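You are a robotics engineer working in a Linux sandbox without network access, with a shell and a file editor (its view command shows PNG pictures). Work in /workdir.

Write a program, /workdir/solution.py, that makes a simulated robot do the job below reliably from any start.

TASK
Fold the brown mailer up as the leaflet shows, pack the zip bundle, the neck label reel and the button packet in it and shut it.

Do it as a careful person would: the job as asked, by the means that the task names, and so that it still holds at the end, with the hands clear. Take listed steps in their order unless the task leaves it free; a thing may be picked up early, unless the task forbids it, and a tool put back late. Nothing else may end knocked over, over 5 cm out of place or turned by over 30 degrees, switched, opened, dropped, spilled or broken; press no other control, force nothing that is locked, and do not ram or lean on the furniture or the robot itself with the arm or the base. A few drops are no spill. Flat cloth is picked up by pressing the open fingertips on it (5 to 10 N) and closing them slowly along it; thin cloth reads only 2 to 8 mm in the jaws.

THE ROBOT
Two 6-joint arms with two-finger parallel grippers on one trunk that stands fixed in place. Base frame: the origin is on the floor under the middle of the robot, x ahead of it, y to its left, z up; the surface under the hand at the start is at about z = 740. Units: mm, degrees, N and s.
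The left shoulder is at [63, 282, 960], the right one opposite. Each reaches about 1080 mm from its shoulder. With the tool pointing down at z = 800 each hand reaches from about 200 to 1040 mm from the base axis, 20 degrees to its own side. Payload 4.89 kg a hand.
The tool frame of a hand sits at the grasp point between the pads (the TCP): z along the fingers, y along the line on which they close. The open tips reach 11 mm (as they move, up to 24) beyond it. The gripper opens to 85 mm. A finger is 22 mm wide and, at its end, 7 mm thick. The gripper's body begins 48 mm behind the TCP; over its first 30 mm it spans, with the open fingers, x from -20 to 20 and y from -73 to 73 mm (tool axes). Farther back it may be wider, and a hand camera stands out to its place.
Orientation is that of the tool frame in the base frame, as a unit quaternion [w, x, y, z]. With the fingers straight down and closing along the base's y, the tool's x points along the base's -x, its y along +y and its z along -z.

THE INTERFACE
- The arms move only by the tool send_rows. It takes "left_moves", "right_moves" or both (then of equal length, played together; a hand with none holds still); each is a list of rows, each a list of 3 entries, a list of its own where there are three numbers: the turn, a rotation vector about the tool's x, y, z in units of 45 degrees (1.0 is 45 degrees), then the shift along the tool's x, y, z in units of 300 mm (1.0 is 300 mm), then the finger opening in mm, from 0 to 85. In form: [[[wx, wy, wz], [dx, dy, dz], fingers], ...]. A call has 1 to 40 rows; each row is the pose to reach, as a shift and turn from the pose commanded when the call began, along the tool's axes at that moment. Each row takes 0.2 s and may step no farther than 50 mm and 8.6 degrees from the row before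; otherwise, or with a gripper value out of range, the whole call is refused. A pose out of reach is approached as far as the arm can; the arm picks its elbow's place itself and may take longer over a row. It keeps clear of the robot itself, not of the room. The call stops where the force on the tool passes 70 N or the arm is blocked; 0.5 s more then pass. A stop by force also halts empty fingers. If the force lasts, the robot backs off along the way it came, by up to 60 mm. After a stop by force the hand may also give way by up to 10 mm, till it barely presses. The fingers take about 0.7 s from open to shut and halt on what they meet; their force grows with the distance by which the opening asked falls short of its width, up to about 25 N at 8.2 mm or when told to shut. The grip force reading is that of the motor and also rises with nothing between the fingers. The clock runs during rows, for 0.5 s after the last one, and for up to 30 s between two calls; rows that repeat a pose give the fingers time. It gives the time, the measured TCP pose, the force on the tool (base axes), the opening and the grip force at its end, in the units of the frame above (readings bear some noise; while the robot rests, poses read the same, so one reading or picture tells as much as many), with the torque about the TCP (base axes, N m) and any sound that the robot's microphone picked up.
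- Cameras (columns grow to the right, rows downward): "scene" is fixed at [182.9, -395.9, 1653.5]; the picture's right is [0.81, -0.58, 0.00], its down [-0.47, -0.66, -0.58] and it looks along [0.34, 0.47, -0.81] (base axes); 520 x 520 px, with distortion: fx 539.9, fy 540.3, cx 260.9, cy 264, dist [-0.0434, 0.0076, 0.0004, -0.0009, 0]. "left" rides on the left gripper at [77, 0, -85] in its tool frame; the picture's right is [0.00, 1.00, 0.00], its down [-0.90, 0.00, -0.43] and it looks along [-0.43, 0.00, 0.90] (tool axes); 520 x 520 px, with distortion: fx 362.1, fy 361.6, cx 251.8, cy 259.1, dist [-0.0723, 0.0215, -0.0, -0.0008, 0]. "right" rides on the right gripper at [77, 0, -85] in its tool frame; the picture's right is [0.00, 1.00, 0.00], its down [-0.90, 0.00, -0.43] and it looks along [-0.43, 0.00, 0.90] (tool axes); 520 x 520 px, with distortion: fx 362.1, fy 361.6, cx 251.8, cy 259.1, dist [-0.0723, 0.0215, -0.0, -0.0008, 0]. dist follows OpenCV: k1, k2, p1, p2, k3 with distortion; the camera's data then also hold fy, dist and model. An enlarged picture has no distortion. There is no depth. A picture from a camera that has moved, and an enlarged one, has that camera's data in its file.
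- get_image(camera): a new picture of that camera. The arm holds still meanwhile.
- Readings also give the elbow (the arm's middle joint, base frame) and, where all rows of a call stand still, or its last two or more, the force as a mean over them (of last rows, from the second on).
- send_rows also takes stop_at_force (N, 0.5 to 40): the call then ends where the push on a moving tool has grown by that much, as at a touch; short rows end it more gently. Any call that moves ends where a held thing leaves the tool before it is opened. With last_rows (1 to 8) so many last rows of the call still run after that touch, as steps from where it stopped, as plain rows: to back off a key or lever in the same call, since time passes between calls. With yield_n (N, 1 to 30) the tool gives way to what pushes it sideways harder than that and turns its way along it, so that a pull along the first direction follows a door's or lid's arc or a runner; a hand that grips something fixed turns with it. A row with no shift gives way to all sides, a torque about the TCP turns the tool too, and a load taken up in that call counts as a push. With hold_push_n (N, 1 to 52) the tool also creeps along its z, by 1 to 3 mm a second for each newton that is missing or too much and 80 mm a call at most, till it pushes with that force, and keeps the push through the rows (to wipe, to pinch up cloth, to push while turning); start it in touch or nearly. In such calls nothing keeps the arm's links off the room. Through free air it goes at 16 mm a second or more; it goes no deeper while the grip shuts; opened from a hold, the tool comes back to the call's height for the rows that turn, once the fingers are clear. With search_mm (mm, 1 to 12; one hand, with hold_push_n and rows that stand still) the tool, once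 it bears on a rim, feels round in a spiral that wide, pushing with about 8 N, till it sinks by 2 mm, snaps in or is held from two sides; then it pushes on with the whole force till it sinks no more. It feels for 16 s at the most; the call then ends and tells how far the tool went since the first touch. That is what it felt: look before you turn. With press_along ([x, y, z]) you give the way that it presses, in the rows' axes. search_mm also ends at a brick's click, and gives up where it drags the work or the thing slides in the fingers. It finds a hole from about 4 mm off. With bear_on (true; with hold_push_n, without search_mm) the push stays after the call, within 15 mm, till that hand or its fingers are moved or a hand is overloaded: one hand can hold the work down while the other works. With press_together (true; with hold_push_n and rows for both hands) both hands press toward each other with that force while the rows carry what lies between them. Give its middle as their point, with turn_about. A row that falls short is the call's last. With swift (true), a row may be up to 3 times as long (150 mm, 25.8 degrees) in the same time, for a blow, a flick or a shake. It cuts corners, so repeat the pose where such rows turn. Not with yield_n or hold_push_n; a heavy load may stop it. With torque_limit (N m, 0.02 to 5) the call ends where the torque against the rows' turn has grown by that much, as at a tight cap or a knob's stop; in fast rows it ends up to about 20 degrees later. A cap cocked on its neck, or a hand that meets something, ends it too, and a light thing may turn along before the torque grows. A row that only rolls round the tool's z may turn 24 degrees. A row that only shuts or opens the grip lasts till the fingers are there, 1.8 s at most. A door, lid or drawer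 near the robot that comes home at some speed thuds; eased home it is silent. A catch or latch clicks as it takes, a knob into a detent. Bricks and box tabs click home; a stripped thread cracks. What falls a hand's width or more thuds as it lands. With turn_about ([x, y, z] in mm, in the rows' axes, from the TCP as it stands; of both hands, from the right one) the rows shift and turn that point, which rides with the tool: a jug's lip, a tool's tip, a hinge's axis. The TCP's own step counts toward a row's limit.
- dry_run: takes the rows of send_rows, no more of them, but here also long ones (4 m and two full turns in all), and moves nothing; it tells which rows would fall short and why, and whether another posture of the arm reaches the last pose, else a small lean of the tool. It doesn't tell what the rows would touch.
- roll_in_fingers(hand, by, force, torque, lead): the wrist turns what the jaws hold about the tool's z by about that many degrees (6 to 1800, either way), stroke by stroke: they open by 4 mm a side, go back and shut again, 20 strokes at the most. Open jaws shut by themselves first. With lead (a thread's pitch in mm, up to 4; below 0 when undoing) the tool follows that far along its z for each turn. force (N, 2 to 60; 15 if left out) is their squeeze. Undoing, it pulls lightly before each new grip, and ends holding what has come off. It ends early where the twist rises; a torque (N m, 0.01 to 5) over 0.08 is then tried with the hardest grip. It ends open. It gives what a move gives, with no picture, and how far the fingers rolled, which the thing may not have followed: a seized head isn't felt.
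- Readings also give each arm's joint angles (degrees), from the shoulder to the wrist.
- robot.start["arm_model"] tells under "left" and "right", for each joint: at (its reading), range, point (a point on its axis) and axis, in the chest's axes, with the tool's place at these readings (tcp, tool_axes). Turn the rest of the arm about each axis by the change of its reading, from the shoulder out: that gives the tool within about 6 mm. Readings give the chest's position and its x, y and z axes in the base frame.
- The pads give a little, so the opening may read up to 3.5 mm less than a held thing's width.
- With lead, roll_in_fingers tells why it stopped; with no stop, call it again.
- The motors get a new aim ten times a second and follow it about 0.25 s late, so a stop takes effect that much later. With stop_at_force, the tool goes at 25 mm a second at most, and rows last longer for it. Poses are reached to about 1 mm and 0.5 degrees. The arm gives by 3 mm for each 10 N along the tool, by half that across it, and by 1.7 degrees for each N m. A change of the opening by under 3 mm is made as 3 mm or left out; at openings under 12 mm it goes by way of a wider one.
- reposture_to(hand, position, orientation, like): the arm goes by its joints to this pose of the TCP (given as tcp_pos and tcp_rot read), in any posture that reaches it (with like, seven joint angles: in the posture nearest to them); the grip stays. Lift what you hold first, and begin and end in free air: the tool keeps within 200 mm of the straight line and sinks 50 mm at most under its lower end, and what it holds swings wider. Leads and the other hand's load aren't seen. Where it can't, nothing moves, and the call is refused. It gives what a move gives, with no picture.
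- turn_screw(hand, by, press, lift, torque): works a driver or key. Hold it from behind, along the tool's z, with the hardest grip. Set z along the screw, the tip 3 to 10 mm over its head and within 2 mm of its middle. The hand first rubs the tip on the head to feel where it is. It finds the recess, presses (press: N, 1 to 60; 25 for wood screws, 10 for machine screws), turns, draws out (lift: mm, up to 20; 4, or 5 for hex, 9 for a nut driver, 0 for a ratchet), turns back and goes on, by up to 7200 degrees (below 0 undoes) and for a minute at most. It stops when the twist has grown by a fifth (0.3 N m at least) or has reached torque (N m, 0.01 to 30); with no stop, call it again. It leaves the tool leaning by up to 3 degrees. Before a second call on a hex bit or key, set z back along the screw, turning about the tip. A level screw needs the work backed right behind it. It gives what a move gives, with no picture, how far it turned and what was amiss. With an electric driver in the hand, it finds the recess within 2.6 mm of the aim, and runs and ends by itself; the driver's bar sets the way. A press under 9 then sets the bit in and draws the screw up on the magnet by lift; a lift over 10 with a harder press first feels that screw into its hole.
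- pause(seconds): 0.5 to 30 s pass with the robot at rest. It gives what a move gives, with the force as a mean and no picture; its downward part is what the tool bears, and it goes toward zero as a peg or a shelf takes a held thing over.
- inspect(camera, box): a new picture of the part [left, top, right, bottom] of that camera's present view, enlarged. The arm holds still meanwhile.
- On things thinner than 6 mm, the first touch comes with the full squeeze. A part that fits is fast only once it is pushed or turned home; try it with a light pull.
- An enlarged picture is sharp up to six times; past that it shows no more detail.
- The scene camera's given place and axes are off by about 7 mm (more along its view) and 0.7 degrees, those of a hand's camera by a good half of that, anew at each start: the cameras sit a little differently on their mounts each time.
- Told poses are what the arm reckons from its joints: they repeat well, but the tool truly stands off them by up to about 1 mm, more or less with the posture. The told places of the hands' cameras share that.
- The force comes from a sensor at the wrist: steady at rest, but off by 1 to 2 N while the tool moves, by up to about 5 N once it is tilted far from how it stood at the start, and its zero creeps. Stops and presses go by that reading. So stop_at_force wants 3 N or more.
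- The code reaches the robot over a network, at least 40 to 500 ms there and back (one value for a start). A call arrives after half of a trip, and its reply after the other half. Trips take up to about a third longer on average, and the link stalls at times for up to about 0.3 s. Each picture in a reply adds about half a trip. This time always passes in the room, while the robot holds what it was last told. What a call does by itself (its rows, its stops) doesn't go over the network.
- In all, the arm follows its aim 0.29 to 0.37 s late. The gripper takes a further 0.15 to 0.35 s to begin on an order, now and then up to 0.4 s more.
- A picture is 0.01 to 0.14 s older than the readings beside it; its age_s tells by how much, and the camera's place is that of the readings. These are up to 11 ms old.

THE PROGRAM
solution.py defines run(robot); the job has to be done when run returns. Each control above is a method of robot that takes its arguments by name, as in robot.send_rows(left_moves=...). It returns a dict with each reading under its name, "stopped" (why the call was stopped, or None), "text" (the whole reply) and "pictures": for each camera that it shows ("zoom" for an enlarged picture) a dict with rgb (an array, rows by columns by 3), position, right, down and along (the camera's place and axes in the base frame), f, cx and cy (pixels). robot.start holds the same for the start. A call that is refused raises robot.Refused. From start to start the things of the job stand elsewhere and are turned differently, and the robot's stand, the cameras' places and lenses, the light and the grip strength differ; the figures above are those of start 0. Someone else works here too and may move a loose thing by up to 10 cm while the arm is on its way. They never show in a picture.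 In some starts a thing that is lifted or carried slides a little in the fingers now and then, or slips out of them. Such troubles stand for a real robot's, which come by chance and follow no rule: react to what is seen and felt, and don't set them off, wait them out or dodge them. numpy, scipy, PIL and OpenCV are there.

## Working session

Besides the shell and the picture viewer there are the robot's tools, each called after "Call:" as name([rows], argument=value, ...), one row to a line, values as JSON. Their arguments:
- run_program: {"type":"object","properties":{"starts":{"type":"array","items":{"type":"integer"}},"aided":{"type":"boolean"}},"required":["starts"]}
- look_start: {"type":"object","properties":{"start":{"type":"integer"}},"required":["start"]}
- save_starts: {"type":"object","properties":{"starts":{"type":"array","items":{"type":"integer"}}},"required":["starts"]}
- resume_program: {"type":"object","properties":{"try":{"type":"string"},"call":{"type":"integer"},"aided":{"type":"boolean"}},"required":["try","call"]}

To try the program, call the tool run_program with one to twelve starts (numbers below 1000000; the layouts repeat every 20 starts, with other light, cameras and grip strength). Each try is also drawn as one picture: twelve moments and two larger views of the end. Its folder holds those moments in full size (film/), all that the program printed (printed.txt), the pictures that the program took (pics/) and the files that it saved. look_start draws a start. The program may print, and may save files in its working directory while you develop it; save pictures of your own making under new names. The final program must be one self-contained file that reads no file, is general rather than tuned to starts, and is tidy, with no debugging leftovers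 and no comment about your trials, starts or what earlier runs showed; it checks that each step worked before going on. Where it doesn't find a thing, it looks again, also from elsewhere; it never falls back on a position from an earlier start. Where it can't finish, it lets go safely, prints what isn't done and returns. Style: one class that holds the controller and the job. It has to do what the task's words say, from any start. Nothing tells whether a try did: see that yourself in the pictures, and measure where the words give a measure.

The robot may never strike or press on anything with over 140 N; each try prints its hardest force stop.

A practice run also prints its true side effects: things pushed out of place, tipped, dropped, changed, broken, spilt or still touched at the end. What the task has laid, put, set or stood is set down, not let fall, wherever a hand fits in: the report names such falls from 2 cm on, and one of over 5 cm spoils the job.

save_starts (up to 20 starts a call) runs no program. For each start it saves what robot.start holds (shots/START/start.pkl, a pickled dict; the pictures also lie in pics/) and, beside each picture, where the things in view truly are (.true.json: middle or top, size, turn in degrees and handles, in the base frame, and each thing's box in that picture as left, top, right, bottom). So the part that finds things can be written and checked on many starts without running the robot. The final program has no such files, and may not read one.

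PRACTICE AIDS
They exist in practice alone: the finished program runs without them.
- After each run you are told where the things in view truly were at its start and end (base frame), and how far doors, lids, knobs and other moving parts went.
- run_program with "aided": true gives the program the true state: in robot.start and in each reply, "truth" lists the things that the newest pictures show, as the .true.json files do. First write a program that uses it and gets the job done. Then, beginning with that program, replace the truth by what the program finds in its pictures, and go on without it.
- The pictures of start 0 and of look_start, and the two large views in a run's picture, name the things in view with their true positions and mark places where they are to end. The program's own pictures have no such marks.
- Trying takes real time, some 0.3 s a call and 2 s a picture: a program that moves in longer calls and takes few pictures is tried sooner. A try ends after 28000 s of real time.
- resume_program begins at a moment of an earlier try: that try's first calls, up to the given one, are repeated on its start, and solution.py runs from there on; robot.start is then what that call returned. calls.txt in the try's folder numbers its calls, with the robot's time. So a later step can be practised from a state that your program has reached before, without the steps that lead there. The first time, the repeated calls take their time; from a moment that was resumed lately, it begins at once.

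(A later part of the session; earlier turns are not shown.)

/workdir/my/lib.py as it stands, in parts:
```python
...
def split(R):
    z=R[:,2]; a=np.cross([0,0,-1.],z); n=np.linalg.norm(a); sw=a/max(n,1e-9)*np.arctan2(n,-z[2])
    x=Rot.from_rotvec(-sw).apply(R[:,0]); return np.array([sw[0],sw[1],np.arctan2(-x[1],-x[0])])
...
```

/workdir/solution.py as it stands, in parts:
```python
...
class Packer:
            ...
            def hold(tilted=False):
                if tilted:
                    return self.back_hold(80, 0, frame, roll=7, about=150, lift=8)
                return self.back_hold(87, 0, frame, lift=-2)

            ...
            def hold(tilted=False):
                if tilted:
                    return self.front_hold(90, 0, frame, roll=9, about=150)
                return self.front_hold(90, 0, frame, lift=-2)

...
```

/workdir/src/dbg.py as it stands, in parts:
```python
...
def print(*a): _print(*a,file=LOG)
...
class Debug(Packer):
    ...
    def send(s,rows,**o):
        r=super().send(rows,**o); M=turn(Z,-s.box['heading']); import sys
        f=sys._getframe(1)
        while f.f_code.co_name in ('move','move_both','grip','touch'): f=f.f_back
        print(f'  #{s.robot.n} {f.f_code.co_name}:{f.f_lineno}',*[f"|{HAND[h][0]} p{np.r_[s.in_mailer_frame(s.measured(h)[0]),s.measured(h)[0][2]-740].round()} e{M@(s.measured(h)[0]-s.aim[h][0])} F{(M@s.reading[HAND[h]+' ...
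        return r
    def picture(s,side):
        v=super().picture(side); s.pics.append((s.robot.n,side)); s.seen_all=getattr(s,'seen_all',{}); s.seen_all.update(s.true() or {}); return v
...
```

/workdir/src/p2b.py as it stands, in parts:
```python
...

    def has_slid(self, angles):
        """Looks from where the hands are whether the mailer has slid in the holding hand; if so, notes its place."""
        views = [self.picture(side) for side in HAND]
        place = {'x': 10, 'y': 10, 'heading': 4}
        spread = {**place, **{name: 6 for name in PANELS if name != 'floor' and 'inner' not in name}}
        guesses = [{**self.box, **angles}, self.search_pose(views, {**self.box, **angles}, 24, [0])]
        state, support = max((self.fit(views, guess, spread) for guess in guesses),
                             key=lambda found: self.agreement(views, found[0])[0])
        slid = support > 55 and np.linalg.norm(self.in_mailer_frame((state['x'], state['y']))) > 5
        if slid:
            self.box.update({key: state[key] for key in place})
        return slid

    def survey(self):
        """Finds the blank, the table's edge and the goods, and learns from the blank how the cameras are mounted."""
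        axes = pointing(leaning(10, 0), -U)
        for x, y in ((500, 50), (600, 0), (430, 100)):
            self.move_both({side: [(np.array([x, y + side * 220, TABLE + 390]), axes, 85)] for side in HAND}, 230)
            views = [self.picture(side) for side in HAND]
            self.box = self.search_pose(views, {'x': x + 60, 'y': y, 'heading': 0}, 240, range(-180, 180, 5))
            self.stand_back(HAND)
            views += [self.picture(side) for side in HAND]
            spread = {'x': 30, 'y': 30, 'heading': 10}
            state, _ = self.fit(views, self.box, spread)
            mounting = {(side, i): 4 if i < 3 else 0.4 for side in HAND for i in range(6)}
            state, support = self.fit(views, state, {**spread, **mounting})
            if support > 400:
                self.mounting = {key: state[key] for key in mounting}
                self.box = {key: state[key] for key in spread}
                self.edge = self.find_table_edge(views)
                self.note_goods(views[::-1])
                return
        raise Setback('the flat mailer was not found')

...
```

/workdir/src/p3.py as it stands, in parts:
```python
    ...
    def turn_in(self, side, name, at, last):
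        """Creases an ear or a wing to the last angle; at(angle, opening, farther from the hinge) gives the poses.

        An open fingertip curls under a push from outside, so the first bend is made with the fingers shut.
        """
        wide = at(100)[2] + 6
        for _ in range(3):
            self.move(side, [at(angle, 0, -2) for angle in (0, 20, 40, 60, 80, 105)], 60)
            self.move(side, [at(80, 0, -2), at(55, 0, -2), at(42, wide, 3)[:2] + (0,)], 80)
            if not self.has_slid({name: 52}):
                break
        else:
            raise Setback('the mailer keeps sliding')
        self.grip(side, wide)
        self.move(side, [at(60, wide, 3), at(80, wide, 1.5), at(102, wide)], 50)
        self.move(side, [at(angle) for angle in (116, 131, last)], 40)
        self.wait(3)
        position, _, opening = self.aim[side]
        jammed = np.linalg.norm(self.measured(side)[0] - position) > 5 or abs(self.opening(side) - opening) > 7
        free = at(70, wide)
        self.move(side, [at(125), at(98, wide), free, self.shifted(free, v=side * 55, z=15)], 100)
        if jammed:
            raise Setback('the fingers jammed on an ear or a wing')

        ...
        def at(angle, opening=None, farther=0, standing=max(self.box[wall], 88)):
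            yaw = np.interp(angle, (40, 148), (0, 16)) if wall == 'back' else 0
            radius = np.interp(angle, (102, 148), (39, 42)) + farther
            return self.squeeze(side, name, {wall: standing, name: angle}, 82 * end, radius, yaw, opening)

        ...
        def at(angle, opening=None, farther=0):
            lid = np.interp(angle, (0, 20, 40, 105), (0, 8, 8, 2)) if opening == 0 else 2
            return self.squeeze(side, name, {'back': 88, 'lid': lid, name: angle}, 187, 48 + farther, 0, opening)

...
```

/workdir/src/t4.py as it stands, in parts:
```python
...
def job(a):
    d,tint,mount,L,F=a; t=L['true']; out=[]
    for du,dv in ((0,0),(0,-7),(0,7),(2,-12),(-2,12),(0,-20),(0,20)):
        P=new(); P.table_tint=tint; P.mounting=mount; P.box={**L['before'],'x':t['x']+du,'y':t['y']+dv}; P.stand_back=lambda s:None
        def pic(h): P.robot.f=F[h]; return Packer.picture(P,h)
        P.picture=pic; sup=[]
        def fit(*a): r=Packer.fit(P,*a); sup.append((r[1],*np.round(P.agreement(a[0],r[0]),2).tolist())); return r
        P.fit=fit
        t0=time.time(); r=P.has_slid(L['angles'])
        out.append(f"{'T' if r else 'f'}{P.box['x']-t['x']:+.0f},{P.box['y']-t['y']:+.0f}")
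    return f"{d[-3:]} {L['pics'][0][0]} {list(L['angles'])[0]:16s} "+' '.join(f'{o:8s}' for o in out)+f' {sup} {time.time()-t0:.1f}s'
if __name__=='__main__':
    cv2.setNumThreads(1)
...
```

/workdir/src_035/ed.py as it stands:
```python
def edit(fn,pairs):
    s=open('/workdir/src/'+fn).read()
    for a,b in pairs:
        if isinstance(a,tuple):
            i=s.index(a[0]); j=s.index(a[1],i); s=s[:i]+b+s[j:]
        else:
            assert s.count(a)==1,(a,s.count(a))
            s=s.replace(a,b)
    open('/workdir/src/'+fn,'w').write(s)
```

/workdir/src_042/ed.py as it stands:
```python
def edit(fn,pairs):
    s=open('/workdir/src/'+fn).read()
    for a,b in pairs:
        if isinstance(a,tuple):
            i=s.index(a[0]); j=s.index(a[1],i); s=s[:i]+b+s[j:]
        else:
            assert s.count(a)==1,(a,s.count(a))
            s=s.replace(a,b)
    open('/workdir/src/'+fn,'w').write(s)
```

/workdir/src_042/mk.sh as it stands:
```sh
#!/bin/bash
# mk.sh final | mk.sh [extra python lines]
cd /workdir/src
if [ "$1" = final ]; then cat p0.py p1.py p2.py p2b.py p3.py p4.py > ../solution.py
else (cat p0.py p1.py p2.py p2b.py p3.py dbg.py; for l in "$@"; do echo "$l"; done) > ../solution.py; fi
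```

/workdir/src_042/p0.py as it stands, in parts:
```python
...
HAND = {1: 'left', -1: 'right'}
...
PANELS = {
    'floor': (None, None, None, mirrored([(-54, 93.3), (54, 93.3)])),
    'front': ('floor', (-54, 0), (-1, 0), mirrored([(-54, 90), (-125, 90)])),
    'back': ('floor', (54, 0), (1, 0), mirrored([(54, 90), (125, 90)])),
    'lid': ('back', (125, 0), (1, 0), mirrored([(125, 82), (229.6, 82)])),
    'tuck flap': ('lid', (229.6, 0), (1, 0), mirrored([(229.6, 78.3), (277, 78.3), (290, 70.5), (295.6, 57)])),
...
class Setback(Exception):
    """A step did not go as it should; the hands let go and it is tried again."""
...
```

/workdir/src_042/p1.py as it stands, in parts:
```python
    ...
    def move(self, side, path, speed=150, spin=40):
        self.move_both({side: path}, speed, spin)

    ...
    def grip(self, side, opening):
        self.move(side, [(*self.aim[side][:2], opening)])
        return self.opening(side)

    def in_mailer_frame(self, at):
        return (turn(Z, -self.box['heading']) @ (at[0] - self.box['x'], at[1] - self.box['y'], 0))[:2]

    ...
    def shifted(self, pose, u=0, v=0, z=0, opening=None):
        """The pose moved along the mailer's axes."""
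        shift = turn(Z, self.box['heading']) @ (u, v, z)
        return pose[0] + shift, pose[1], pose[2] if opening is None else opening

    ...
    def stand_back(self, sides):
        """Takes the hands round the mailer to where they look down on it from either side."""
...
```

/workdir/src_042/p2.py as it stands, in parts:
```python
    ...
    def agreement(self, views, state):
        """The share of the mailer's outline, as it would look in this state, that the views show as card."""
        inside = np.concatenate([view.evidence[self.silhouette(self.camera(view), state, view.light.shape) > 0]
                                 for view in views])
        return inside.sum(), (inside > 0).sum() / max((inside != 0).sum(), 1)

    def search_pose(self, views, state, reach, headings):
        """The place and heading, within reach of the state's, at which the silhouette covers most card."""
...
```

```bash
cd /workdir/src; python3 - <<'EOF'
from ed import edit
edit('p3.py',[(('''        wide = at(100)[2] + 6
''','''        self.grip(side, wide)
'''),'''        def behind(outward=0, height=0):
            return self.shifted(at(42, wide, 3), v=side * outward, z=height, opening=0)

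        wide = at(100)[2] + 6
        for _ in range(3):
            self.move(side, [at(angle, 0, -2) for angle in (0, 20, 40, 60, 80, 105)], 60)
            self.move(side, [at(80, 0, -2), at(55, 0, -2), behind(), behind(55, 15)], 80)
            self.stand_back([side])
            slid = self.has_slid({name: 52})
            self.move(side, [behind(55, 100), behind(55, 15)], 200)
            self.move(side, [behind()], 80)
            if not slid:
                break
        else:
            raise Setback('the mailer keeps sliding in the holding hand')
''')])
EOF
sed -n '/def turn_in/,/def fold_ear/p' p3.py
cat > inj3.py <<'EOF'
import os,sys
START=int(os.getcwd().split('start')[-1]) if 'start' in os.getcwd() else -1
def inject_slides(plan):
    # plan: {panel name: slide in v}; the holder loosens, shifts, grips again and comes back
    hs=Debug.has_slid
    def has_slid(s,angles):
        d=plan.pop(list(angles)[0],0)
        if d and s.pinching:
            side=list(s.pinching)[0]; p,ax,_=s.aim[side]; q=p-d*V; print('INJECT slide',list(angles)[0],d)
            s.send({side:[(p,ax,12)]*4+[((p+q)/2,ax,12),(q,ax,12),(q,ax,12)]}); s.send({side:[(q,ax,0)]}); s.send({side:[((p+q)/2,ax,0),(p,ax,0)]})
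        return hs(s,angles)
    Debug.has_slid=has_slid
if START==121: inject_slides({'left front ear':-10,'left outer':10,'right back ear':-10,'right outer':10,'right wing':-10})
if START==122: inject_slides({'left back ear':9,'left outer':-10,'right front ear':10,'right outer':-10,'right wing':10})
EOF
./mk.sh "$(cat inj3.py)"; timeout 500 python3 mock.py 3 350 | tail -8 | cut -c1-160;  timeout 500 python3 mock.py 3 455 | tail -8 | cut -c1-160
```

```text
    def turn_in(self, side, name, at, last):
        """Creases an ear or a wing to the last angle; at(angle, opening, farther from the hinge) gives the poses.

        An open fingertip curls under a push from outside, so the first bend is made with the fingers shut.
        """
        def behind(outward=0, height=0):
            return self.shifted(at(42, wide, 3), v=side * outward, z=height, opening=0)

        wide = at(100)[2] + 6
        for _ in range(3):
            self.move(side, [at(angle, 0, -2) for angle in (0, 20, 40, 60, 80, 105)], 60)
            self.move(side, [at(80, 0, -2), at(55, 0, -2), behind(), behind(55, 15)], 80)
            self.stand_back([side])
            slid = self.has_slid({name: 52})
            self.move(side, [behind(55, 100), behind(55, 15)], 200)
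            self.move(side, [behind()], 80)
            if not slid:
                break
        else:
            raise Setback('the mailer keeps sliding in the holding hand')
        self.grip(side, wide)
        self.move(side, [at(60, wide, 3), at(80, wide, 1.5), at(102, wide)], 50)
        self.move(side, [at(angle) for angle in (116, 131, last)], 40)
        self.wait(3)
        position, _, opening = self.aim[side]
        jammed = np.linalg.norm(self.measured(side)[0] - position) > 5 or abs(self.opening(side) - opening) > 7
        free = at(70, wide)
        self.move(side, [at(125), at(98, wide), free, self.shifted(free, v=side * 55, z=15)], 100)
        if jammed:
            raise Setback('the fingers jammed on an ear or a wing')

    def fold_ear(self, side, wall):
The mailer is packed and shut.
raise_front           gap      28.7 call 34 lknu--grip raise_front:840
close_side 1          sing      0.3 call 91 right raise_flap:1022
close_side -1         gap      26.0 call 155 lplug-grip close_side:1106
time 725 calls 294
The mailer is packed and shut.
raise_front           gap      28.7 call 34 lknu--grip raise_front:840
close_side 1          sing      0.3 call 91 right raise_flap:1022
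close_side -1         gap      26.0 call 155 lplug-grip close_side:1106
time 723 calls 294
```

Call:
run_program(starts=[121,122,123,125], aided=true)

```text
start 121: the program ran to its end; ended at 838 s after 392 calls; force stops 0; side effects: none; picture: runs/047_start121/film.png
truly, at the start (base frame, mm): brown mailer middle [522.0, 35.0, 741.0], turned -99.0 degrees; zip bundle middle [428.0, 400.0, 748.0], turned 126.0 degrees; brown mailer inside top [526.0, 34.0, 743.0], turned -99.0 degrees; neck label reel middle [400.0, -248.0, 748.0], turned -98.0 degrees; button packet middle [542.0, -274.0, 748.0], turned 82.0 degrees; brown mailer right lid wing middle [681.0, -99.0, 741.0], turned to 0.0 degrees (shut 90.0, open 0.0); brown mailer left inner wall middle [553.0, 238.0, 741.0], turned to 0.0 degrees (shut 90.0, open 0.0); brown mailer right back ear middle [592.0, -91.0, 741.0], turned to 0.0 degrees (shut 90.0, open 0.0); brown mailer left wall top middle [547.0, 201.0, 741.0], turned to 0.0 degrees (shut 90.0, open 0.0); brown mailer left outer wall middle [542.0, 162.0, 741.0], turned to -0.0 degrees (shut 90.0, open 0.0); brown mailer right inner wall middle [491.0, -169.0, 741.0], turned to 0.0 degrees (shut 90.0, open 0.0); brown mailer left back ear middle [626.0, 134.0, 741.0], turned to 0.0 degrees (shut 90.0, open 0.0); brown mailer right wall top middle [497.0, -131.0, 741.0], turned to 0.0 degrees (shut 90.0, open 0.0); brown mailer tuck flap middle [781.0, -5.0, 741.0], turned to -0.0 degrees (shut 90.0, open 0.0); brown mailer right outer wall middle [503.0, -93.0, 741.0], turned to -0.0 degrees (shut 90.0, open 0.0); brown mailer lid middle [698.0, 8.0, 741.0], turned to -0.0 degrees (shut 90.0, open 0.0)
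truly, at the end (base frame, mm): brown mailer right wall top middle [496.0, -99.0, 812.0], turned to 93.4 degrees (shut 90.0, open 0.0); brown mailer left wall top middle [495.0, 81.0, 812.0], turned to 91.3 degrees (shut 90.0, open 0.0); brown mailer right lid wing middle [498.0, -91.0, 784.0], turned to 89.8 degrees (shut 90.0, open 0.0); brown mailer left lid wing middle [497.0, 73.0, 784.0], turned to 89.5 degrees (shut 90.0, open 0.0); brown mailer lid middle [496.0, -9.0, 810.0], turned to 91.4 degrees (shut 90.0, open 0.0); brown mailer right outer wall middle [496.0, -102.0, 777.0], turned to 89.6 degrees (shut 90.0, open 0.0); brown mailer left outer wall middle [495.0, 85.0, 777.0], turned to 89.6 degrees (shut 90.0, open 0.0); brown mailer left inner wall middle [495.0, 78.0, 777.0], turned to 88.1 degrees (shut 90.0, open 0.0); brown mailer right inner wall middle [496.0, -95.0, 777.0], turned to 86.0 degrees (shut 90.0, open 0.0); brown mailer back wall middle [549.0, -9.0, 777.0], turned to 91.1 degrees (shut 90.0, open 0.0); brown mailer front wall middle [441.0, -9.0, 777.0], turned to 89.3 degrees (shut 90.0, open 0.0); brown mailer tuck flap middle [444.0, -9.0, 776.0], turned to 88.2 degrees (shut 90.0, open 0.0)
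truly, parts that move: brown mailer right lid wing turns from 90 (shut) to 0 (open) degrees: 0 at the start, 0 to 156.4 on the way, 89.8 at the end; brown mailer left inner wall turns from 90 (shut) to 0 (open) degrees: 0 at the start, 0 to 104.6 on the way, 88.1 at the end; brown mailer right back ear turns from 90 (shut) to 0 (open) degrees: 0 at the start, -1 to 145.8 on the way, 89.5 at the end; brown mailer left wall top turns from 90 (shut) to 0 (open) degrees: 0 at the start, 0 to 91.6 on the way, 91.3 at the end; brown mailer left outer wall turns from 90 (shut) to 0 (open) degrees: -0 at the start, -1.7 to 90.3 on the way, 89.6 at the end; brown mailer right inner wall turns from 90 (shut) to 0 (open) degrees: 0 at the start, 0 to 109.5 on the way, 86 at the end; brown mailer left back ear turns from 90 (shut) to 0 (open) degrees: 0 at the start, -4.5 to 146.6 on the way, 89.5 at the end; brown mailer right wall top turns from 90 (shut) to 0 (open) degrees: 0 at the start, 0 to 99.6 on the way, 93.4 at the end

start 122: the program ran to its end; ended at 992 s after 412 calls; force stops 1, the hardest at 78 N; side effects: none; picture: runs/047_start122/film.png
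truly, at the start (base frame, mm): brown mailer middle [615.0, 96.0, 741.0], turned -94.0 degrees; zip bundle middle [563.0, 473.0, 748.0], turned -61.0 degrees; brown mailer inside top [619.0, 96.0, 743.0], turned -94.0 degrees; neck label reel middle [551.0, -208.0, 748.0], turned -70.0 degrees; button packet middle [657.0, -311.0, 748.0], turned -179.0 degrees; brown mailer left inner wall middle [629.0, 302.0, 741.0], turned to 0.0 degrees (shut 90.0, open 0.0); brown mailer left wall top middle [626.0, 264.0, 741.0], turned to 0.0 degrees (shut 90.0, open 0.0); brown mailer left back ear middle [710.0, 204.0, 741.0], turned to 0.0 degrees (shut 90.0, open 0.0); brown mailer left outer wall middle [623.0, 225.0, 741.0], turned to -0.0 degrees (shut 90.0, open 0.0); brown mailer left lid wing middle [799.0, 193.0, 741.0], turned to 0.0 degrees (shut 90.0, open 0.0); brown mailer right inner wall middle [602.0, -109.0, 741.0], turned to 0.0 degrees (shut 90.0, open 0.0); brown mailer left front ear middle [535.0, 216.0, 741.0], turned to -0.0 degrees (shut 90.0, open 0.0); brown mailer right wall top middle [604.0, -71.0, 741.0], turned to 0.0 degrees (shut 90.0, open 0.0); brown mailer back wall middle [705.0, 90.0, 741.0], turned to -0.0 degrees (shut 90.0, open 0.0); brown mailer right outer wall middle [607.0, -32.0, 741.0], turned to -0.0 degrees (shut 90.0, open 0.0); brown mailer lid middle [792.0, 85.0, 741.0], turned to -0.0 degrees (shut 90.0, open 0.0)
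truly, at the end (base frame, mm): brown mailer right wall top middle [557.0, -80.0, 812.0], turned to 93.4 degrees (shut 90.0, open 0.0); brown mailer left wall top middle [555.0, 100.0, 812.0], turned to 92.4 degrees (shut 90.0, open 0.0); brown mailer right lid wing middle [558.0, -72.0, 784.0], turned to 90.4 degrees (shut 90.0, open 0.0); brown mailer left lid wing middle [557.0, 92.0, 784.0], turned to 90.3 degrees (shut 90.0, open 0.0); brown mailer lid middle [556.0, 10.0, 810.0], turned to 91.5 degrees (shut 90.0, open 0.0); brown mailer right outer wall middle [557.0, -84.0, 777.0], turned to 89.6 degrees (shut 90.0, open 0.0); brown mailer left outer wall middle [555.0, 104.0, 777.0], turned to 89.6 degrees (shut 90.0, open 0.0); brown mailer right inner wall middle [557.0, -76.0, 777.0], turned to 86.1 degrees (shut 90.0, open 0.0); brown mailer left inner wall middle [555.0, 96.0, 777.0], turned to 87.0 degrees (shut 90.0, open 0.0); brown mailer back wall middle [609.0, 11.0, 777.0], turned to 91.1 degrees (shut 90.0, open 0.0); brown mailer front wall middle [501.0, 9.0, 777.0], turned to 89.3 degrees (shut 90.0, open 0.0); brown mailer tuck flap middle [504.0, 9.0, 776.0], turned to 88.2 degrees (shut 90.0, open 0.0)
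truly, parts that move: brown mailer left inner wall turns from 90 (shut) to 0 (open) degrees: 0 at the start, -2.1 to 98.9 on the way, 87 at the end; brown mailer left wall top turns from 90 (shut) to 0 (open) degrees: 0 at the start, -0.2 to 105.5 on the way, 92.4 at the end; brown mailer left back ear turns from 90 (shut) to 0 (open) degrees: 0 at the start, -4.2 to 146.6 on the way, 89.5 at the end; brown mailer left outer wall turns from 90 (shut) to 0 (open) degrees: -0 at the start, -2 to 90.4 on the way, 89.6 at the end; brown mailer left lid wing turns from 90 (shut) to 0 (open) degrees: 0 at the start, 0 to 156.7 on the way, 90.3 at the end; brown mailer right inner wall turns from 90 (shut) to 0 (open) degrees: 0 at the start, 0 to 110.5 on the way, 86.1 at the end; brown mailer left front ear turns from 90 (shut) to 0 (open) degrees: -0 at the start, -10.2 to 146.1 on the way, 89.5 at the end; brown mailer right wall top turns from 90 (shut) to 0 (open) degrees: 0 at the start, -0.1 to 99.6 on the way, 93.4 at the end

start 123: the program ran to its end; ended at 784 s after 361 calls; force stops 0; side effects: none; picture: runs/047_start123/film.png
truly, at the start (base frame, mm): brown mailer middle [581.0, 27.0, 741.0], turned -97.0 degrees; zip bundle middle [717.0, 322.0, 748.0], turned -153.0 degrees; brown mailer inside top [585.0, 27.0, 743.0], turned -97.0 degrees; neck label reel middle [536.0, -264.0, 748.0], turned -2.0 degrees; button packet middle [698.0, -345.0, 748.0], turned 25.0 degrees; brown mailer left inner wall middle [607.0, 232.0, 741.0], turned to 0.0 degrees (shut 90.0, open 0.0); brown mailer left wall top middle [602.0, 194.0, 741.0], turned to 0.0 degrees (shut 90.0, open 0.0); brown mailer left outer wall middle [597.0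, 155.0, 741.0], turned to -0.0 degrees (shut 90.0, open 0.0); brown mailer left back ear middle [683.0, 129.0, 741.0], turned to 0.0 degrees (shut 90.0, open 0.0); brown mailer right inner wall middle [554.0, -177.0, 741.0], turned to 0.0 degrees (shut 90.0, open 0.0); brown mailer left front ear middle [508.0, 152.0, 741.0], turned to -0.0 degrees (shut 90.0, open 0.0); brown mailer left lid wing middle [770.0, 112.0, 741.0], turned to 0.0 degrees (shut 90.0, open 0.0); brown mailer right wall top middle [559.0, -139.0, 741.0], turned to 0.0 degrees (shut 90.0, open 0.0); brown mailer right outer wall middle [564.0, -100.0, 741.0], turned to -0.0 degrees (shut 90.0, open 0.0); brown mailer right back ear middle [653.0, -97.0, 741.0], turned to 0.0 degrees (shut 90.0, open 0.0); brown mailer back wall middle [670.0, 16.0, 741.0], turned to -0.0 degrees (shut 90.0, open 0.0)
truly, at the end (base frame, mm): brown mailer right wall top middle [557.0, -91.0, 812.0], turned to 93.0 degrees (shut 90.0, open 0.0); brown mailer left wall top middle [557.0, 89.0, 812.0], turned to 92.6 degrees (shut 90.0, open 0.0); brown mailer right lid wing middle [559.0, -83.0, 784.0], turned to 90.0 degrees (shut 90.0, open 0.0); brown mailer left lid wing middle [558.0, 81.0, 784.0], turned to 89.3 degrees (shut 90.0, open 0.0); brown mailer lid middle [557.0, -1.0, 810.0], turned to 91.4 degrees (shut 90.0, open 0.0); brown mailer right outer wall middle [557.0, -95.0, 777.0], turned to 89.6 degrees (shut 90.0, open 0.0); brown mailer left outer wall middle [557.0, 92.0, 777.0], turned to 89.6 degrees (shut 90.0, open 0.0); brown mailer right inner wall middle [557.0, -87.0, 777.0], turned to 86.4 degrees (shut 90.0, open 0.0); brown mailer left inner wall middle [557.0, 85.0, 777.0],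 turned to 86.8 degrees (shut 90.0, open 0.0); brown mailer back wall middle [610.0, -1.0, 777.0], turned to 91.1 degrees (shut 90.0, open 0.0); brown mailer front wall middle [502.0, -1.0, 777.0], turned to 89.3 degrees (shut 90.0, open 0.0); brown mailer tuck flap middle [505.0, -1.0, 776.0], turned to 88.2 degrees (shut 90.0, open 0.0)
truly, parts that move: brown mailer left inner wall turns from 90 (shut) to 0 (open) degrees: 0 at the start, 0 to 109.5 on the way, 86.8 at the end; brown mailer left wall top turns from 90 (shut) to 0 (open) degrees: 0 at the start, -0.4 to 93.5 on the way, 92.6 at the end; brown mailer left outer wall turns from 90 (shut) to 0 (open) degrees: -0 at the start, -0.3 to 90.4 on the way, 89.6 at the end; brown mailer left back ear turns from 90 (shut) to 0 (open) degrees: 0 at the start, -4.3 to 147.2 on the way, 89.5 at the end; brown mailer right inner wall turns from 90 (shut) to 0 (open) degrees: 0 at the start, 0 to 109.3 on the way, 86.4 at the end; brown mailer left front ear turns from 90 (shut) to 0 (open) degrees: -0 at the start, -9.1 to 146.6 on the way, 89.5 at the end; brown mailer left lid wing turns from 90 (shut) to 0 (open) degrees: 0 at the start, 0 to 155.4 on the way, 89.3 at the end; brown mailer right wall top turns from 90 (shut) to 0 (open) degrees: 0 at the start, 0 to 99.5 on the way, 93 at the end

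start 125: the program ran to its end; ended at 761 s after 369 calls; force stops 0; side effects: none; picture: runs/047_start125/film.png
truly, at the start (base frame, mm): brown mailer middle [506.0, -3.0, 741.0], turned -79.0 degrees; zip bundle middle [540.0, 438.0, 748.0], turned 164.0 degrees; brown mailer inside top [510.0, -2.0, 743.0], turned -79.0 degrees; neck label reel middle [591.0, -331.0, 748.0], turned 176.0 degrees; button packet middle [637.0, -247.0, 748.0], turned 100.0 degrees; brown mailer right inner wall middle [544.0, -206.0, 741.0], turned to 0.0 degrees (shut 90.0, open 0.0); brown mailer right wall top middle [537.0, -168.0, 741.0], turned to 0.0 degrees (shut 90.0, open 0.0); brown mailer right outer wall middle [530.0, -130.0, 741.0], turned to -0.0 degrees (shut 90.0, open 0.0); brown mailer right front ear middle [440.0, -131.0, 741.0], turned to -0.0 degrees (shut 90.0, open 0.0); brown mailer right back ear middle [614.0, -99.0, 741.0], turned to 0.0 degrees (shut 90.0, open 0.0); brown mailer left lid wing middle [660.0, 136.0, 741.0], turned to 0.0 degrees (shut 90.0, open 0.0); brown mailer left back ear middle [572.0, 125.0, 741.0], turned to 0.0 degrees (shut 90.0, open 0.0); brown mailer front wall middle [418.0, -20.0, 741.0], turned to -0.0 degrees (shut 90.0, open 0.0); brown mailer left inner wall middle [468.0, 199.0, 741.0], turned to 0.0 degrees (shut 90.0, open 0.0); brown mailer right lid wing middle [700.0, -77.0, 741.0], turned to 0.0 degrees (shut 90.0, open 0.0); brown mailer left wall top middle [475.0, 162.0, 741.0], turned to 0.0 degrees (shut 90.0, open 0.0)
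truly, at the end (base frame, mm): brown mailer right wall top middle [521.0, -89.0, 812.0], turned to 93.3 degrees (shut 90.0, open 0.0); brown mailer left wall top middle [520.0, 92.0, 812.0], turned to 92.7 degrees (shut 90.0, open 0.0); brown mailer right lid wing middle [523.0, -81.0, 784.0], turned to 89.4 degrees (shut 90.0, open 0.0); brown mailer left lid wing middle [522.0, 84.0, 784.0], turned to 89.2 degrees (shut 90.0, open 0.0); brown mailer lid middle [521.0, 2.0, 810.0], turned to 91.4 degrees (shut 90.0, open 0.0); brown mailer right outer wall middle [521.0, -92.0, 777.0], turned to 89.6 degrees (shut 90.0, open 0.0); brown mailer left outer wall middle [520.0, 95.0, 777.0], turned to 89.6 degrees (shut 90.0, open 0.0); brown mailer right inner wall middle [521.0, -85.0, 777.0], turned to 86.1 degrees (shut 90.0, open 0.0); brown mailer left inner wall middle [520.0, 88.0, 777.0], turned to 86.7 degrees (shut 90.0, open 0.0); brown mailer back wall middle [574.0, 2.0, 777.0], turned to 91.1 degrees (shut 90.0, open 0.0); brown mailer front wall middle [466.0, 1.0, 777.0], turned to 89.3 degrees (shut 90.0, open 0.0); brown mailer tuck flap middle [469.0, 1.0, 776.0], turned to 88.2 degrees (shut 90.0, open 0.0)
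truly, parts that move: brown mailer right inner wall turns from 90 (shut) to 0 (open) degrees: 0 at the start, 0 to 98.5 on the way, 86.1 at the end; brown mailer right wall top turns from 90 (shut) to 0 (open) degrees: 0 at the start, 0 to 99.2 on the way, 93.3 at the end; brown mailer right outer wall turns from 90 (shut) to 0 (open) degrees: -0 at the start, -0 to 90.3 on the way, 89.6 at the end; brown mailer right front ear turns from 90 (shut) to 0 (open) degrees: -0 at the start, -8.4 to 146.9 on the way, 89.5 at the end; brown mailer right back ear turns from 90 (shut) to 0 (open) degrees: 0 at the start, -1 to 148.1 on the way, 89.5 at the end; brown mailer left lid wing turns from 90 (shut) to 0 (open) degrees: 0 at the start, 0 to 155.9 on the way, 89.2 at the end; brown mailer left back ear turns from 90 (shut) to 0 (open) degrees: 0 at the start, -4.5 to 147.2 on the way, 89.5 at the end; brown mailer front wall turns from 90 (shut) to 0 (open) degrees: -0 at the start, -0 to 139.1 on the way, 89.3 at the end
```

```bash
cd /workdir; cp final_042.py solution.py; for s in 121 122 123 125; do echo "#### $s"; grep -E "GLANCE|INJECT|Setback|RESULT.*False|passed its limit|Not done" runs/047_start$s/log.txt | sed -E 's/ +/ /g; s/close_side/cs/; s/(TRUE \[[^]]*\]).*/\1/' | cut -c1-150; done
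```

```text
#### 121
GLANCE #90 cs 1 left back ear False [-0.1 -0.5 0.1](193) [-0.4 -0.5 0.1](284) TRUE [-0.2 0.7 0.4]
INJECT slide left front ear -10
GLANCE #106 cs 1 left front ear True [ 0.1 -9.7 -0. ](302) [-0. -9.9 -0.1](282) TRUE [-0.2 -9.3 0.4]
GLANCE #113 cs 1 left front ear False [-0.2 -0.1 0. ](290) [-0.2 -0.2 0. ](288) TRUE [-0.3 0.4 0.4]
INJECT slide left outer 10
GLANCE #129 cs 1 left outer False [-0.9 -1.7 0.7](186) [-0.8 -1.8 0.5](118) TRUE [-1.3 -0.6 0.4]
INJECT slide right back ear -10
GLANCE #172 cs -1 right back ear True [-0.7 -9.2 0.2](233) [-0.7 -9.2 0.2](235) TRUE [-0.5 -7.3 0.5]
GLANCE #179 cs -1 right back ear False [ 0. -0.2 -0.1](237) [ 0. -0.2 -0.1](237) TRUE [0.2 1.9 0.3]
GLANCE #192 cs -1 right front ear False [-0.1 0.1 0. ](229) [-0.1 0.1 0. ](229) TRUE [0.2 1.9 0.3]
INJECT slide right outer 10
GLANCE #208 cs -1 right outer True [ 3.2 17.9 2.3](76) [ 3.5 25. 1.6](81) TRUE [ 0.2 17.9 0.3]
INJECT slide right wing -10
GLANCE #325 fold_wing -1 right wing True [ 0.9 -9.2 -0.1](215) [ 0.9 -9.2 -0.1](212) TRUE [ 0. -9. 0.]
GLANCE #332 fold_wing -1 right wing False [-0.1 -0.8 -0.1](241) [-0.1 -0.8 -0.1](241) TRUE [-0.9 0.2 0.1]
GLANCE #353 fold_wing 1 left wing False [-0.3 -1.9 0. ](177) [-0.3 -1.9 0. ](177) TRUE [-0.1 0.3 0.2]
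#### 122
INJECT slide left back ear 9
GLANCE #93 cs 1 left back ear True [-0.9 6.8 0.3](202) [-2.4 6.4 0. ](289) TRUE [-2.5 6. 0. ]
GLANCE #100 cs 1 left back ear False [-0.5 -0.1 0. ](281) [1.1 0.1 0.2](202) TRUE [-0.1 -0.4 -0. ]
GLANCE #113 cs 1 left front ear False [-0.1 0.6 -0. ](257) [1.7 1. 0.3](199) TRUE [-0.1 0.6 -0. ]
INJECT slide left outer -10
GLANCE #129 cs 1 left outer False [ 4.2 -14. 0.7](29) [ 3.7 -21.7 0.2](37) TRUE [ -0.1 -17.4 -0. ]
 #135 cs:1106 |l p[-10. 70. 93.] e[ 1.9 -9. 35.9] F[ 1. -0. 7.] o33.5 c[ 0.9 -19.4] z1 h-0 b=87 lfe=102 lbe=88 lO=76 lT=57 lI=55 rbe=-3 rW=-4 STOP sto
Setback: stopped in row 2 (left hand): the force on the tool passed its limit at 78 N (the readings are from after the stop); the commanded pose is no
GLANCE #190 cs -1 right back ear False [-1. -0.3 0. ](228) [-1. -0.3 0. ](228) TRUE [-2.2 -0.4 -0.1]
INJECT slide right front ear 10
GLANCE #206 cs -1 right front ear True [-1.2 10.2 0. ](207) [-1.1 10.3 0.1](206) TRUE [-2.2 9.6 -0.1]
GLANCE #213 cs -1 right front ear False [0. 0.1 0.1](207) [0. 0.1 0.1](207) TRUE [-1. -0.7 -0.2]
INJECT slide right outer -10
GLANCE #230 cs -1 right outer True [3. 6.1 1.9](79) [3.2 6.7 1.9](75) TRUE [-0. 0.3 0.8]
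INJECT slide right wing 10
GLANCE #346 fold_wing -1 right wing True [ 2.1 10.3 0.1](202) [ 2.1 10.3 0.1](202) TRUE [ 0. 10. 0.]
GLANCE #353 fold_wing -1 right wing False [0. 0.4 0. ](208) [0. 0.4 0. ](208) TRUE [-2.1 -0.3 -0.1]
GLANCE #374 fold_wing 1 left wing False [-0.2 -1.1 -0. ](179) [-0.2 -1.1 -0. ](179) TRUE [-1.5 -0.3 -0.1]
#### 123
GLANCE #94 cs 1 left back ear False [ 0.1 -0.3 0. ](217) [ 0.1 -0.4 0. ](219) TRUE [-1.4 -1.2 -0.1]
GLANCE #107 cs 1 left front ear False [ 0.2 -0.2 0.1](209) [ 0.2 -0.2 0.1](208) TRUE [-1.4 -1.2 -0.1]
GLANCE #120 cs 1 left outer False [-1.8 -0.3 -0.1](79) [-1.7 -0.5 -0. ](78) TRUE [-2.4 -1.2 -0.1]
GLANCE #162 cs -1 right back ear False [-1.1 1.1 0.6](194) [-1.1 1.2 0.6](193) TRUE [-2.2 0.6 0.2]
GLANCE #175 cs -1 right front ear False [-1. 1.8 0.6](206) [-1. 1.8 0.6](206) TRUE [-1.2 0.6 0.2]
GLANCE #188 cs -1 right outer False [-0.4 1.3 0.7](88) [-0.3 2.3 0.6](87) TRUE [-1.2 0.6 0.2]
GLANCE #301 fold_wing -1 right wing False [1.3 0.5 0.3](189) [1.3 0.9 0.3](174) TRUE [0. 0. 0.]
GLANCE #322 fold_wing 1 left wing False [ 0.5 -0.9 0. ](202) [ 0.5 -0.9 0. ](202) TRUE [-0.6 -1.7 -0.2]
#### 125
Setback: the button packet is not in the fingers
GLANCE #102 cs 1 left back ear False [-1.5 -0.7 0.7](183) [-1.6 -0.8 0.7](182) TRUE [-3.4 -0.8 0.4]
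GLANCE #115 cs 1 left front ear False [-0.1 -0.7 0. ](205) [-0.1 -0.8 0. ](203) TRUE [-2.4 -0.8 -0.6]
GLANCE #128 cs 1 left outer False [-0.9 -2.3 0.5](62) [-0.8 -2.6 0.5](63) TRUE [-3.4 -1.8 0.4]
GLANCE #169 cs -1 right back ear False [-1.6 0.8 0.4](238) [-1.6 0.8 0.4](238) TRUE [-2.1 1.2 -0. ]
GLANCE #182 cs -1 right front ear False [-1.4 1.5 0.5](226) [-1.4 1.5 0.5](226) TRUE [-2.1 1.2 1. ]
GLANCE #195 cs -1 right outer False [-3. 3.8 -0.1](82) [-3. 4.1 -0.1](82) TRUE [-3.1 2.2 -0. ]
GLANCE #309 fold_wing -1 right wing False [1.1 0.9 0.2](206) [1.1 0.9 0.2](208) TRUE [0. 0. 0.]
GLANCE #330 fold_wing 1 left wing False [-0.6 -3. -0.1](201) [-0.6 -3. -0.1](201) TRUE [-1.8 -0.6 -0.2]
```

```bash
cd /workdir/src; python3 - <<'EOF'
from ed import edit
edit('p2b.py',[(('    def has_slid','    def survey'),'''    def has_slid(self, angles):
        """Looks from where the hands are whether the mailer has slid in the holding hand; if so, notes its place."""
        views = [self.picture(side) for side in HAND]
        place = {'x': 10, 'y': 10, 'heading': 4}
        spread = {**place, **{name: 6 for name in PANELS if name != 'floor' and 'inner' not in name}}
        self.box.update(angles)
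        state = max((self.fit(views, guess, spread)[0] for guess in (self.box, self.search_pose(views, self.box, 24, [0]))),
                    key=lambda found: self.agreement(views, found)[0])
        shift = np.linalg.norm(self.in_mailer_frame((state['x'], state['y'])))
        if shift > 13:
            raise Setback('the mailer slid far in the holding hand')
        if shift > 5:
            self.box.update({key: state[key] for key in place})
        return shift > 5

''')])
edit('t4.py',[("t0=time.time(); r=P.has_slid(L['angles'])\n","""t0=time.time()
        try: r=P.has_slid(L['angles'])
        except Setback: out.append('FAR'); continue
"""),("(0,-7),(0,7),(2,-12),(-2,12),(0,-20),(0,20)","(2,2),(-2,-2),(0,-8),(0,8),(2,-11),(-2,11),(0,-20),(0,20)"),("+f' {sup} {time.time()-t0:.1f}s'","")])
EOF
export OMP_NUM_THREADS=1 OPENBLAS_NUM_THREADS=1; timeout 550 python3 t4.py outer 046_103 046_121 046_122 046_124 | sort -k3,3; timeout 550 python3 t4.py "" 047_121 047_122 047_123 047_125 | sort -k4,5 | cut -c1-150
```

```text
103 113 left outer       f+0,+0   f+2,+2   f-2,-2   T-0,-1   T-0,-1   T-0,-1   T-0,-1   FAR      FAR     
121 113 left outer       f+0,+0   f+2,+2   f-2,-2   T+1,+1   T+1,+1   T+1,+1   T+1,+1   FAR      FAR     
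122 127 left outer       f+0,+0   f+2,+2   f-2,-2   T-0,+2   T-0,+2   FAR      T-0,+2   FAR      FAR     
124 109 left outer       f+0,+0   f+2,+2   f-2,-2   T-0,+0   T-0,+0   T-0,+0   T-0,+0   FAR      FAR     
103 173 right outer      f+0,+0   f+2,+2   f-2,-2   T-1,-1   T-1,-1   T-1,-1   T-1,-1   FAR      FAR     
121 174 right outer      f+0,+0   f+2,+2   f-2,-2   T-1,-1   T-1,-2   T-1,-1   T-1,-2   FAR      FAR     
122 191 right outer      f+0,+0   f+2,+2   f-2,-2   T+1,+1   T+1,+1   T+1,+1   T+1,+1   FAR      FAR     
122 231 right outer      f+0,+0   f+2,+2   f-2,-2   T+0,+1   T+0,+1   T+0,+1   T+0,+1   FAR      FAR     
122 271 right outer      f+0,+0   f+2,+2   f-2,-2   T+1,+1   T+1,+0   T+1,+1   T+1,+0   FAR      FAR     
122 311 right outer      f+0,+0   f+2,+2   f-2,-2   T-0,+1   T-0,+1   T-0,+1   T-0,+1   FAR      FAR     
122 351 right outer      f+0,+0   f+2,+2   f-2,-2   T+0,+1   T+0,+0   T+0,+1   T+0,+0   FAR      FAR     
124 170 right outer      f+0,+0   f+2,+2   f-2,-2   T+1,+2   T+1,+2   T+1,+2   T+1,+2   FAR      FAR     
121 171 right back ear   f+0,+0   f+2,+2   f-2,-2   T-0,-2   T-0,-2   T-0,-2   FAR      FAR      FAR     
121 178 right back ear   f+0,+0   f+2,+2   f-2,-2   T-0,-2   T-0,-2   T-0,-2   FAR      FAR      FAR     
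121 89 left back ear    f+0,+0   f+2,+2   f-2,-2   T+0,-1   T-0,-1   T-0,-1   T-0,-1   FAR      FAR     
122 189 right back ear   f+0,+0   f+2,+2   f-2,-2   T+1,+0   T+1,+0   T+1,+0   T+1,+0   FAR      FAR     
122 92 left back ear    f+0,+0   f+2,+2   f-2,-2   T+2,+1   T+0,+1   T+2,+1   T+2,+1   FAR      FAR     
122 99 left back ear    f+0,+0   f+2,+2   f-2,-2   T+1,+1   T-0,+0   T+1,+1   T-0,+0   FAR      FAR     
123 161 right back ear   f+0,+0   f+2,+2   f-2,-2   T+1,+1   T+1,+1   T+1,+1   T+1,+1   FAR      FAR     
123 93 left back ear    f+0,+0   f+2,+2   f-2,-2   T+1,+1   T+1,+1   T+1,+1   T+1,+1   FAR      FAR     
125 101 left back ear    f+0,+0   f+2,+2   f-2,-2   T+2,-0   T+2,-0   T+2,-0   T+2,-0   FAR      FAR     
125 168 right back ear   f+0,+0   f+2,+2   f-2,-2   T+1,-0   T+1,-0   T+1,-0   T+1,-0   FAR      FAR     
121 105 left front ear   f+0,+0   f+2,+2   f-2,-2   T+0,-1   T+0,-0   T+0,-0   T+0,-1   FAR      FAR     
121 112 left front ear   f+0,+0   f+2,+2   f-2,-2   T+0,-0   T+0,-0   T+0,-0   T+0,-0   FAR      FAR     
121 191 right front ear  f+0,+0   f+2,+2   f-2,-2   T-0,-2   T-0,-2   T-0,-2   T-0,-2   FAR      FAR     
122 112 left front ear   f+0,+0   f+2,+2   f-2,-2   T+2,+0   T+0,+0   T+2,+0   T+2,+1   FAR      FAR     
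122 205 right front ear  f+0,+0   f+2,+2   f-2,-2   T+1,+1   T+1,+1   T+1,+1   T+1,+1   FAR      FAR     
122 212 right front ear  f+0,+0   f+2,+2   f-2,-2   T+1,+1   T+1,+1   T+1,+1   T+1,+1   FAR      FAR     
123 106 left front ear   f+0,+0   f+2,+2   f-2,-2   T+2,+1   T+2,+1   T+2,+1   T+2,+1   FAR      FAR     
123 174 right front ear  f+0,+0   f+2,+2   f-2,-2   T+0,+1   T+0,+1   T+0,+1   T+0,+1   FAR      FAR     
125 114 left front ear   f+0,+0   f+2,+2   f-2,-2   T+2,-0   T+2,-0   T+2,-0   T+2,+0   FAR      FAR     
125 181 right front ear  f+0,+0   f+2,+2   f-2,-2   T+1,+0   T+1,+0   T+1,+0   T+1,+0   FAR      FAR     
122 128 left outer       FAR      FAR      FAR      FAR      FAR      FAR      FAR      FAR      FAR     
121 128 left outer       f+0,+0   f+2,+2   f-2,-2   T+0,-1   T+0,-1   T+0,-1   T+0,-1   FAR      FAR     
123 119 left outer       f+0,+0   f+2,+2   f-2,-2   T+1,+1   T+1,+1   T+1,+1   T+1,+1   FAR      FAR     
125 127 left outer       f+0,+0   f+2,+2   f-2,-2   T+3,-1   T+3,-1   T+3,-1   T+3,-1   FAR      FAR     
122 229 right outer      T+3,+6   f+2,+2   T+3,+6   FAR      f+0,+8   FAR      T+3,+6   FAR      FAR     
121 207 right outer      T+3,+7   T+3,+7   T+3,+8   FAR      f+0,+8   FAR      T+3,+8   FAR      T+3,+8  
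123 187 right outer      f+0,+0   f+2,+2   f-2,-2   T+1,+2   T+1,+2   T+1,+2   T+1,+2   FAR      FAR     
125 194 right outer      f+0,+0   f+2,+2   f-2,-2   T+0,+1   T+0,+2   T+0,+1   T+0,+2   FAR      FAR     
121 352 left wing        f+0,+0   f+2,+2   f-2,-2   T-0,-2   T-0,-2   T-0,-2   FAR      FAR      FAR     
122 373 left wing        f+0,+0   f+2,+2   f-2,-2   T+1,-1   T+1,-1   T+1,-1   T+1,-1   FAR      FAR     
123 321 left wing        f+0,+0   f+2,+2   f-2,-2   T+1,+1   T+1,+1   T+1,+1   T+1,+1   FAR      FAR     
125 329 left wing        f+0,+0   f+2,+2   f-2,-2   T+1,-2   T+1,-2   T+1,-2   FAR      FAR      FAR     
121 324 right wing       f+0,+0   f+2,+2   f-2,-2   T+1,-0   T+1,-0   T+1,-0   T+1,-0   FAR      FAR     
121 331 right wing       f+0,+0   f+2,+2   f-2,-2   T+1,-1   T+1,-1   T+1,-1   T+1,-1   FAR      FAR     
122 345 right wing       f+0,+0   f+2,+2   f-2,-2   T+2,+0   T+2,+0   T+2,+0   T+2,+0   FAR      FAR     
122 352 right wing       f+0,+0   f+2,+2   f-2,-2   T+2,+1   T+2,+1   T+2,+1   T+2,+1   FAR      FAR     
123 300 right wing       f+0,+0   f+2,+2   f-2,-2   T+1,+1   T+1,+1   T+1,+1   T+1,+1   FAR      FAR     
125 308 right wing       f+0,+0   f+2,+2   f-2,-2   T+1,+1   T+1,+1   T+1,+1   T+1,+1   FAR      FAR     
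```

```bash
cd /workdir/src; python3 - <<'EOF'
from ed import edit
edit('p2b.py',[(('    def has_slid','    def survey'),'''    def has_slid(self, angles):
        """Looks from where the hands are whether the mailer, with its panels at these angles, has slid in the hold.

        After a small slide the work goes on at the new place; a large one calls for a new hold.
        """
        self.box.update(angles)
        views = [self.picture(side) for side in HAND]
        place = {'x': 10, 'y': 10, 'heading': 4}
        spread = {**place, **{name: 6 for name in PANELS if name != 'floor' and 'inner' not in name}}
        guesses = self.box, self.search_pose(views, self.box, 24, [0])
        state = max((self.fit(views, guess, spread)[0] for guess in guesses),
                    key=lambda found: self.agreement(views, found)[0])
        shift = np.linalg.norm(self.in_mailer_frame((state['x'], state['y'])))
        if shift > 13:
            raise Setback('the mailer slid far in the holding hand')
        if shift > 5:
            self.box.update({key: state[key] for key in place})
        return shift > 5

''')])
EOF
./mk.sh; timeout 300 python3 mock.py 3 350 | tail -5 | cut -c1-120; ./mk.sh final; cd ..; python3 -m pyflakes solution.py 2>&1 | head; awk 'length>121{print FILENAME": "FNR": "length}' solution.py; python3 -c "import ast;ast.parse(open('solution.py').read())"; diff final_042.py solution.py; cp solution.py final_048.py; cp -r src src_048
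```

```text
The mailer is packed and shut.
raise_front           gap      28.7 call 34 lknu--grip raise_front:846
close_side 1          sing      0.3 call 91 right raise_flap:1028
close_side -1         gap      26.0 call 155 lplug-grip close_side:1112
time 725 calls 294
python3.13: No module named pyflakes
578a579,597
>     def has_slid(self, angles):
>         """Looks from where the hands are whether the mailer, with its panels at these angles, has slid in the hold.
> 
>         After a small slide the work goes on at the new place; a large one calls for a new hold.
>         """
>         self.box.update(angles)
>         views = [self.picture(side) for side in HAND]
>         place = {'x': 10, 'y': 10, 'heading': 4}
>         spread = {**place, **{name: 6 for name in PANELS if name != 'floor' and 'inner' not in name}}
>         guesses = self.box, self.search_pose(views, self.box, 24, [0])
>         state = max((self.fit(views, guess, spread)[0] for guess in guesses),
>                     key=lambda found: self.agreement(views, found)[0])
>         shift = np.linalg.norm(self.in_mailer_frame((state['x'], state['y'])))
>         if shift > 13:
>             raise Setback('the mailer slid far in the holding hand')
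>         if shift > 5:
>             self.box.update({key: state[key] for key in place})
>         return shift > 5
> 
941c960
<     def turn_in(self, side, at, last):
---
>     def turn_in(self, side, name, at, last):
945a965,967
>         def behind(outward=0, height=0):
>             return self.shifted(at(42, wide, 3), v=side * outward, z=height, opening=0)
> 
947,948c969,979
<         self.move(side, [at(angle, 0, -2) for angle in (0, 20, 40, 60, 80, 105)], 60)
<         self.move(side, [at(80, 0, -2), at(55, 0, -2), at(42, wide, 3)[:2] + (0,)], 80)
---
>         for _ in range(3):
>             self.move(side, [at(angle, 0, -2) for angle in (0, 20, 40, 60, 80, 105)], 60)
>             self.move(side, [at(80, 0, -2), at(55, 0, -2), behind(), behind(55, 15)], 80)
>             self.stand_back([side])
>             slid = self.has_slid({name: 52})
>             self.move(side, [behind(55, 100), behind(55, 15)], 200)
>             self.move(side, [behind()], 80)
>             if not slid:
>                 break
>         else:
>             raise Setback('the mailer keeps sliding in the holding hand')
971c1002
<             self.turn_in(side, at, 148)
---
>             self.turn_in(side, name, at, 148)
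999a1031
>         self.has_slid({HAND[side] + ' outer': 4, HAND[side] + ' top': 2})
1143c1175
<         self.turn_in(side, at, 158)
---
>         self.turn_in(side, name, at, 158)
```

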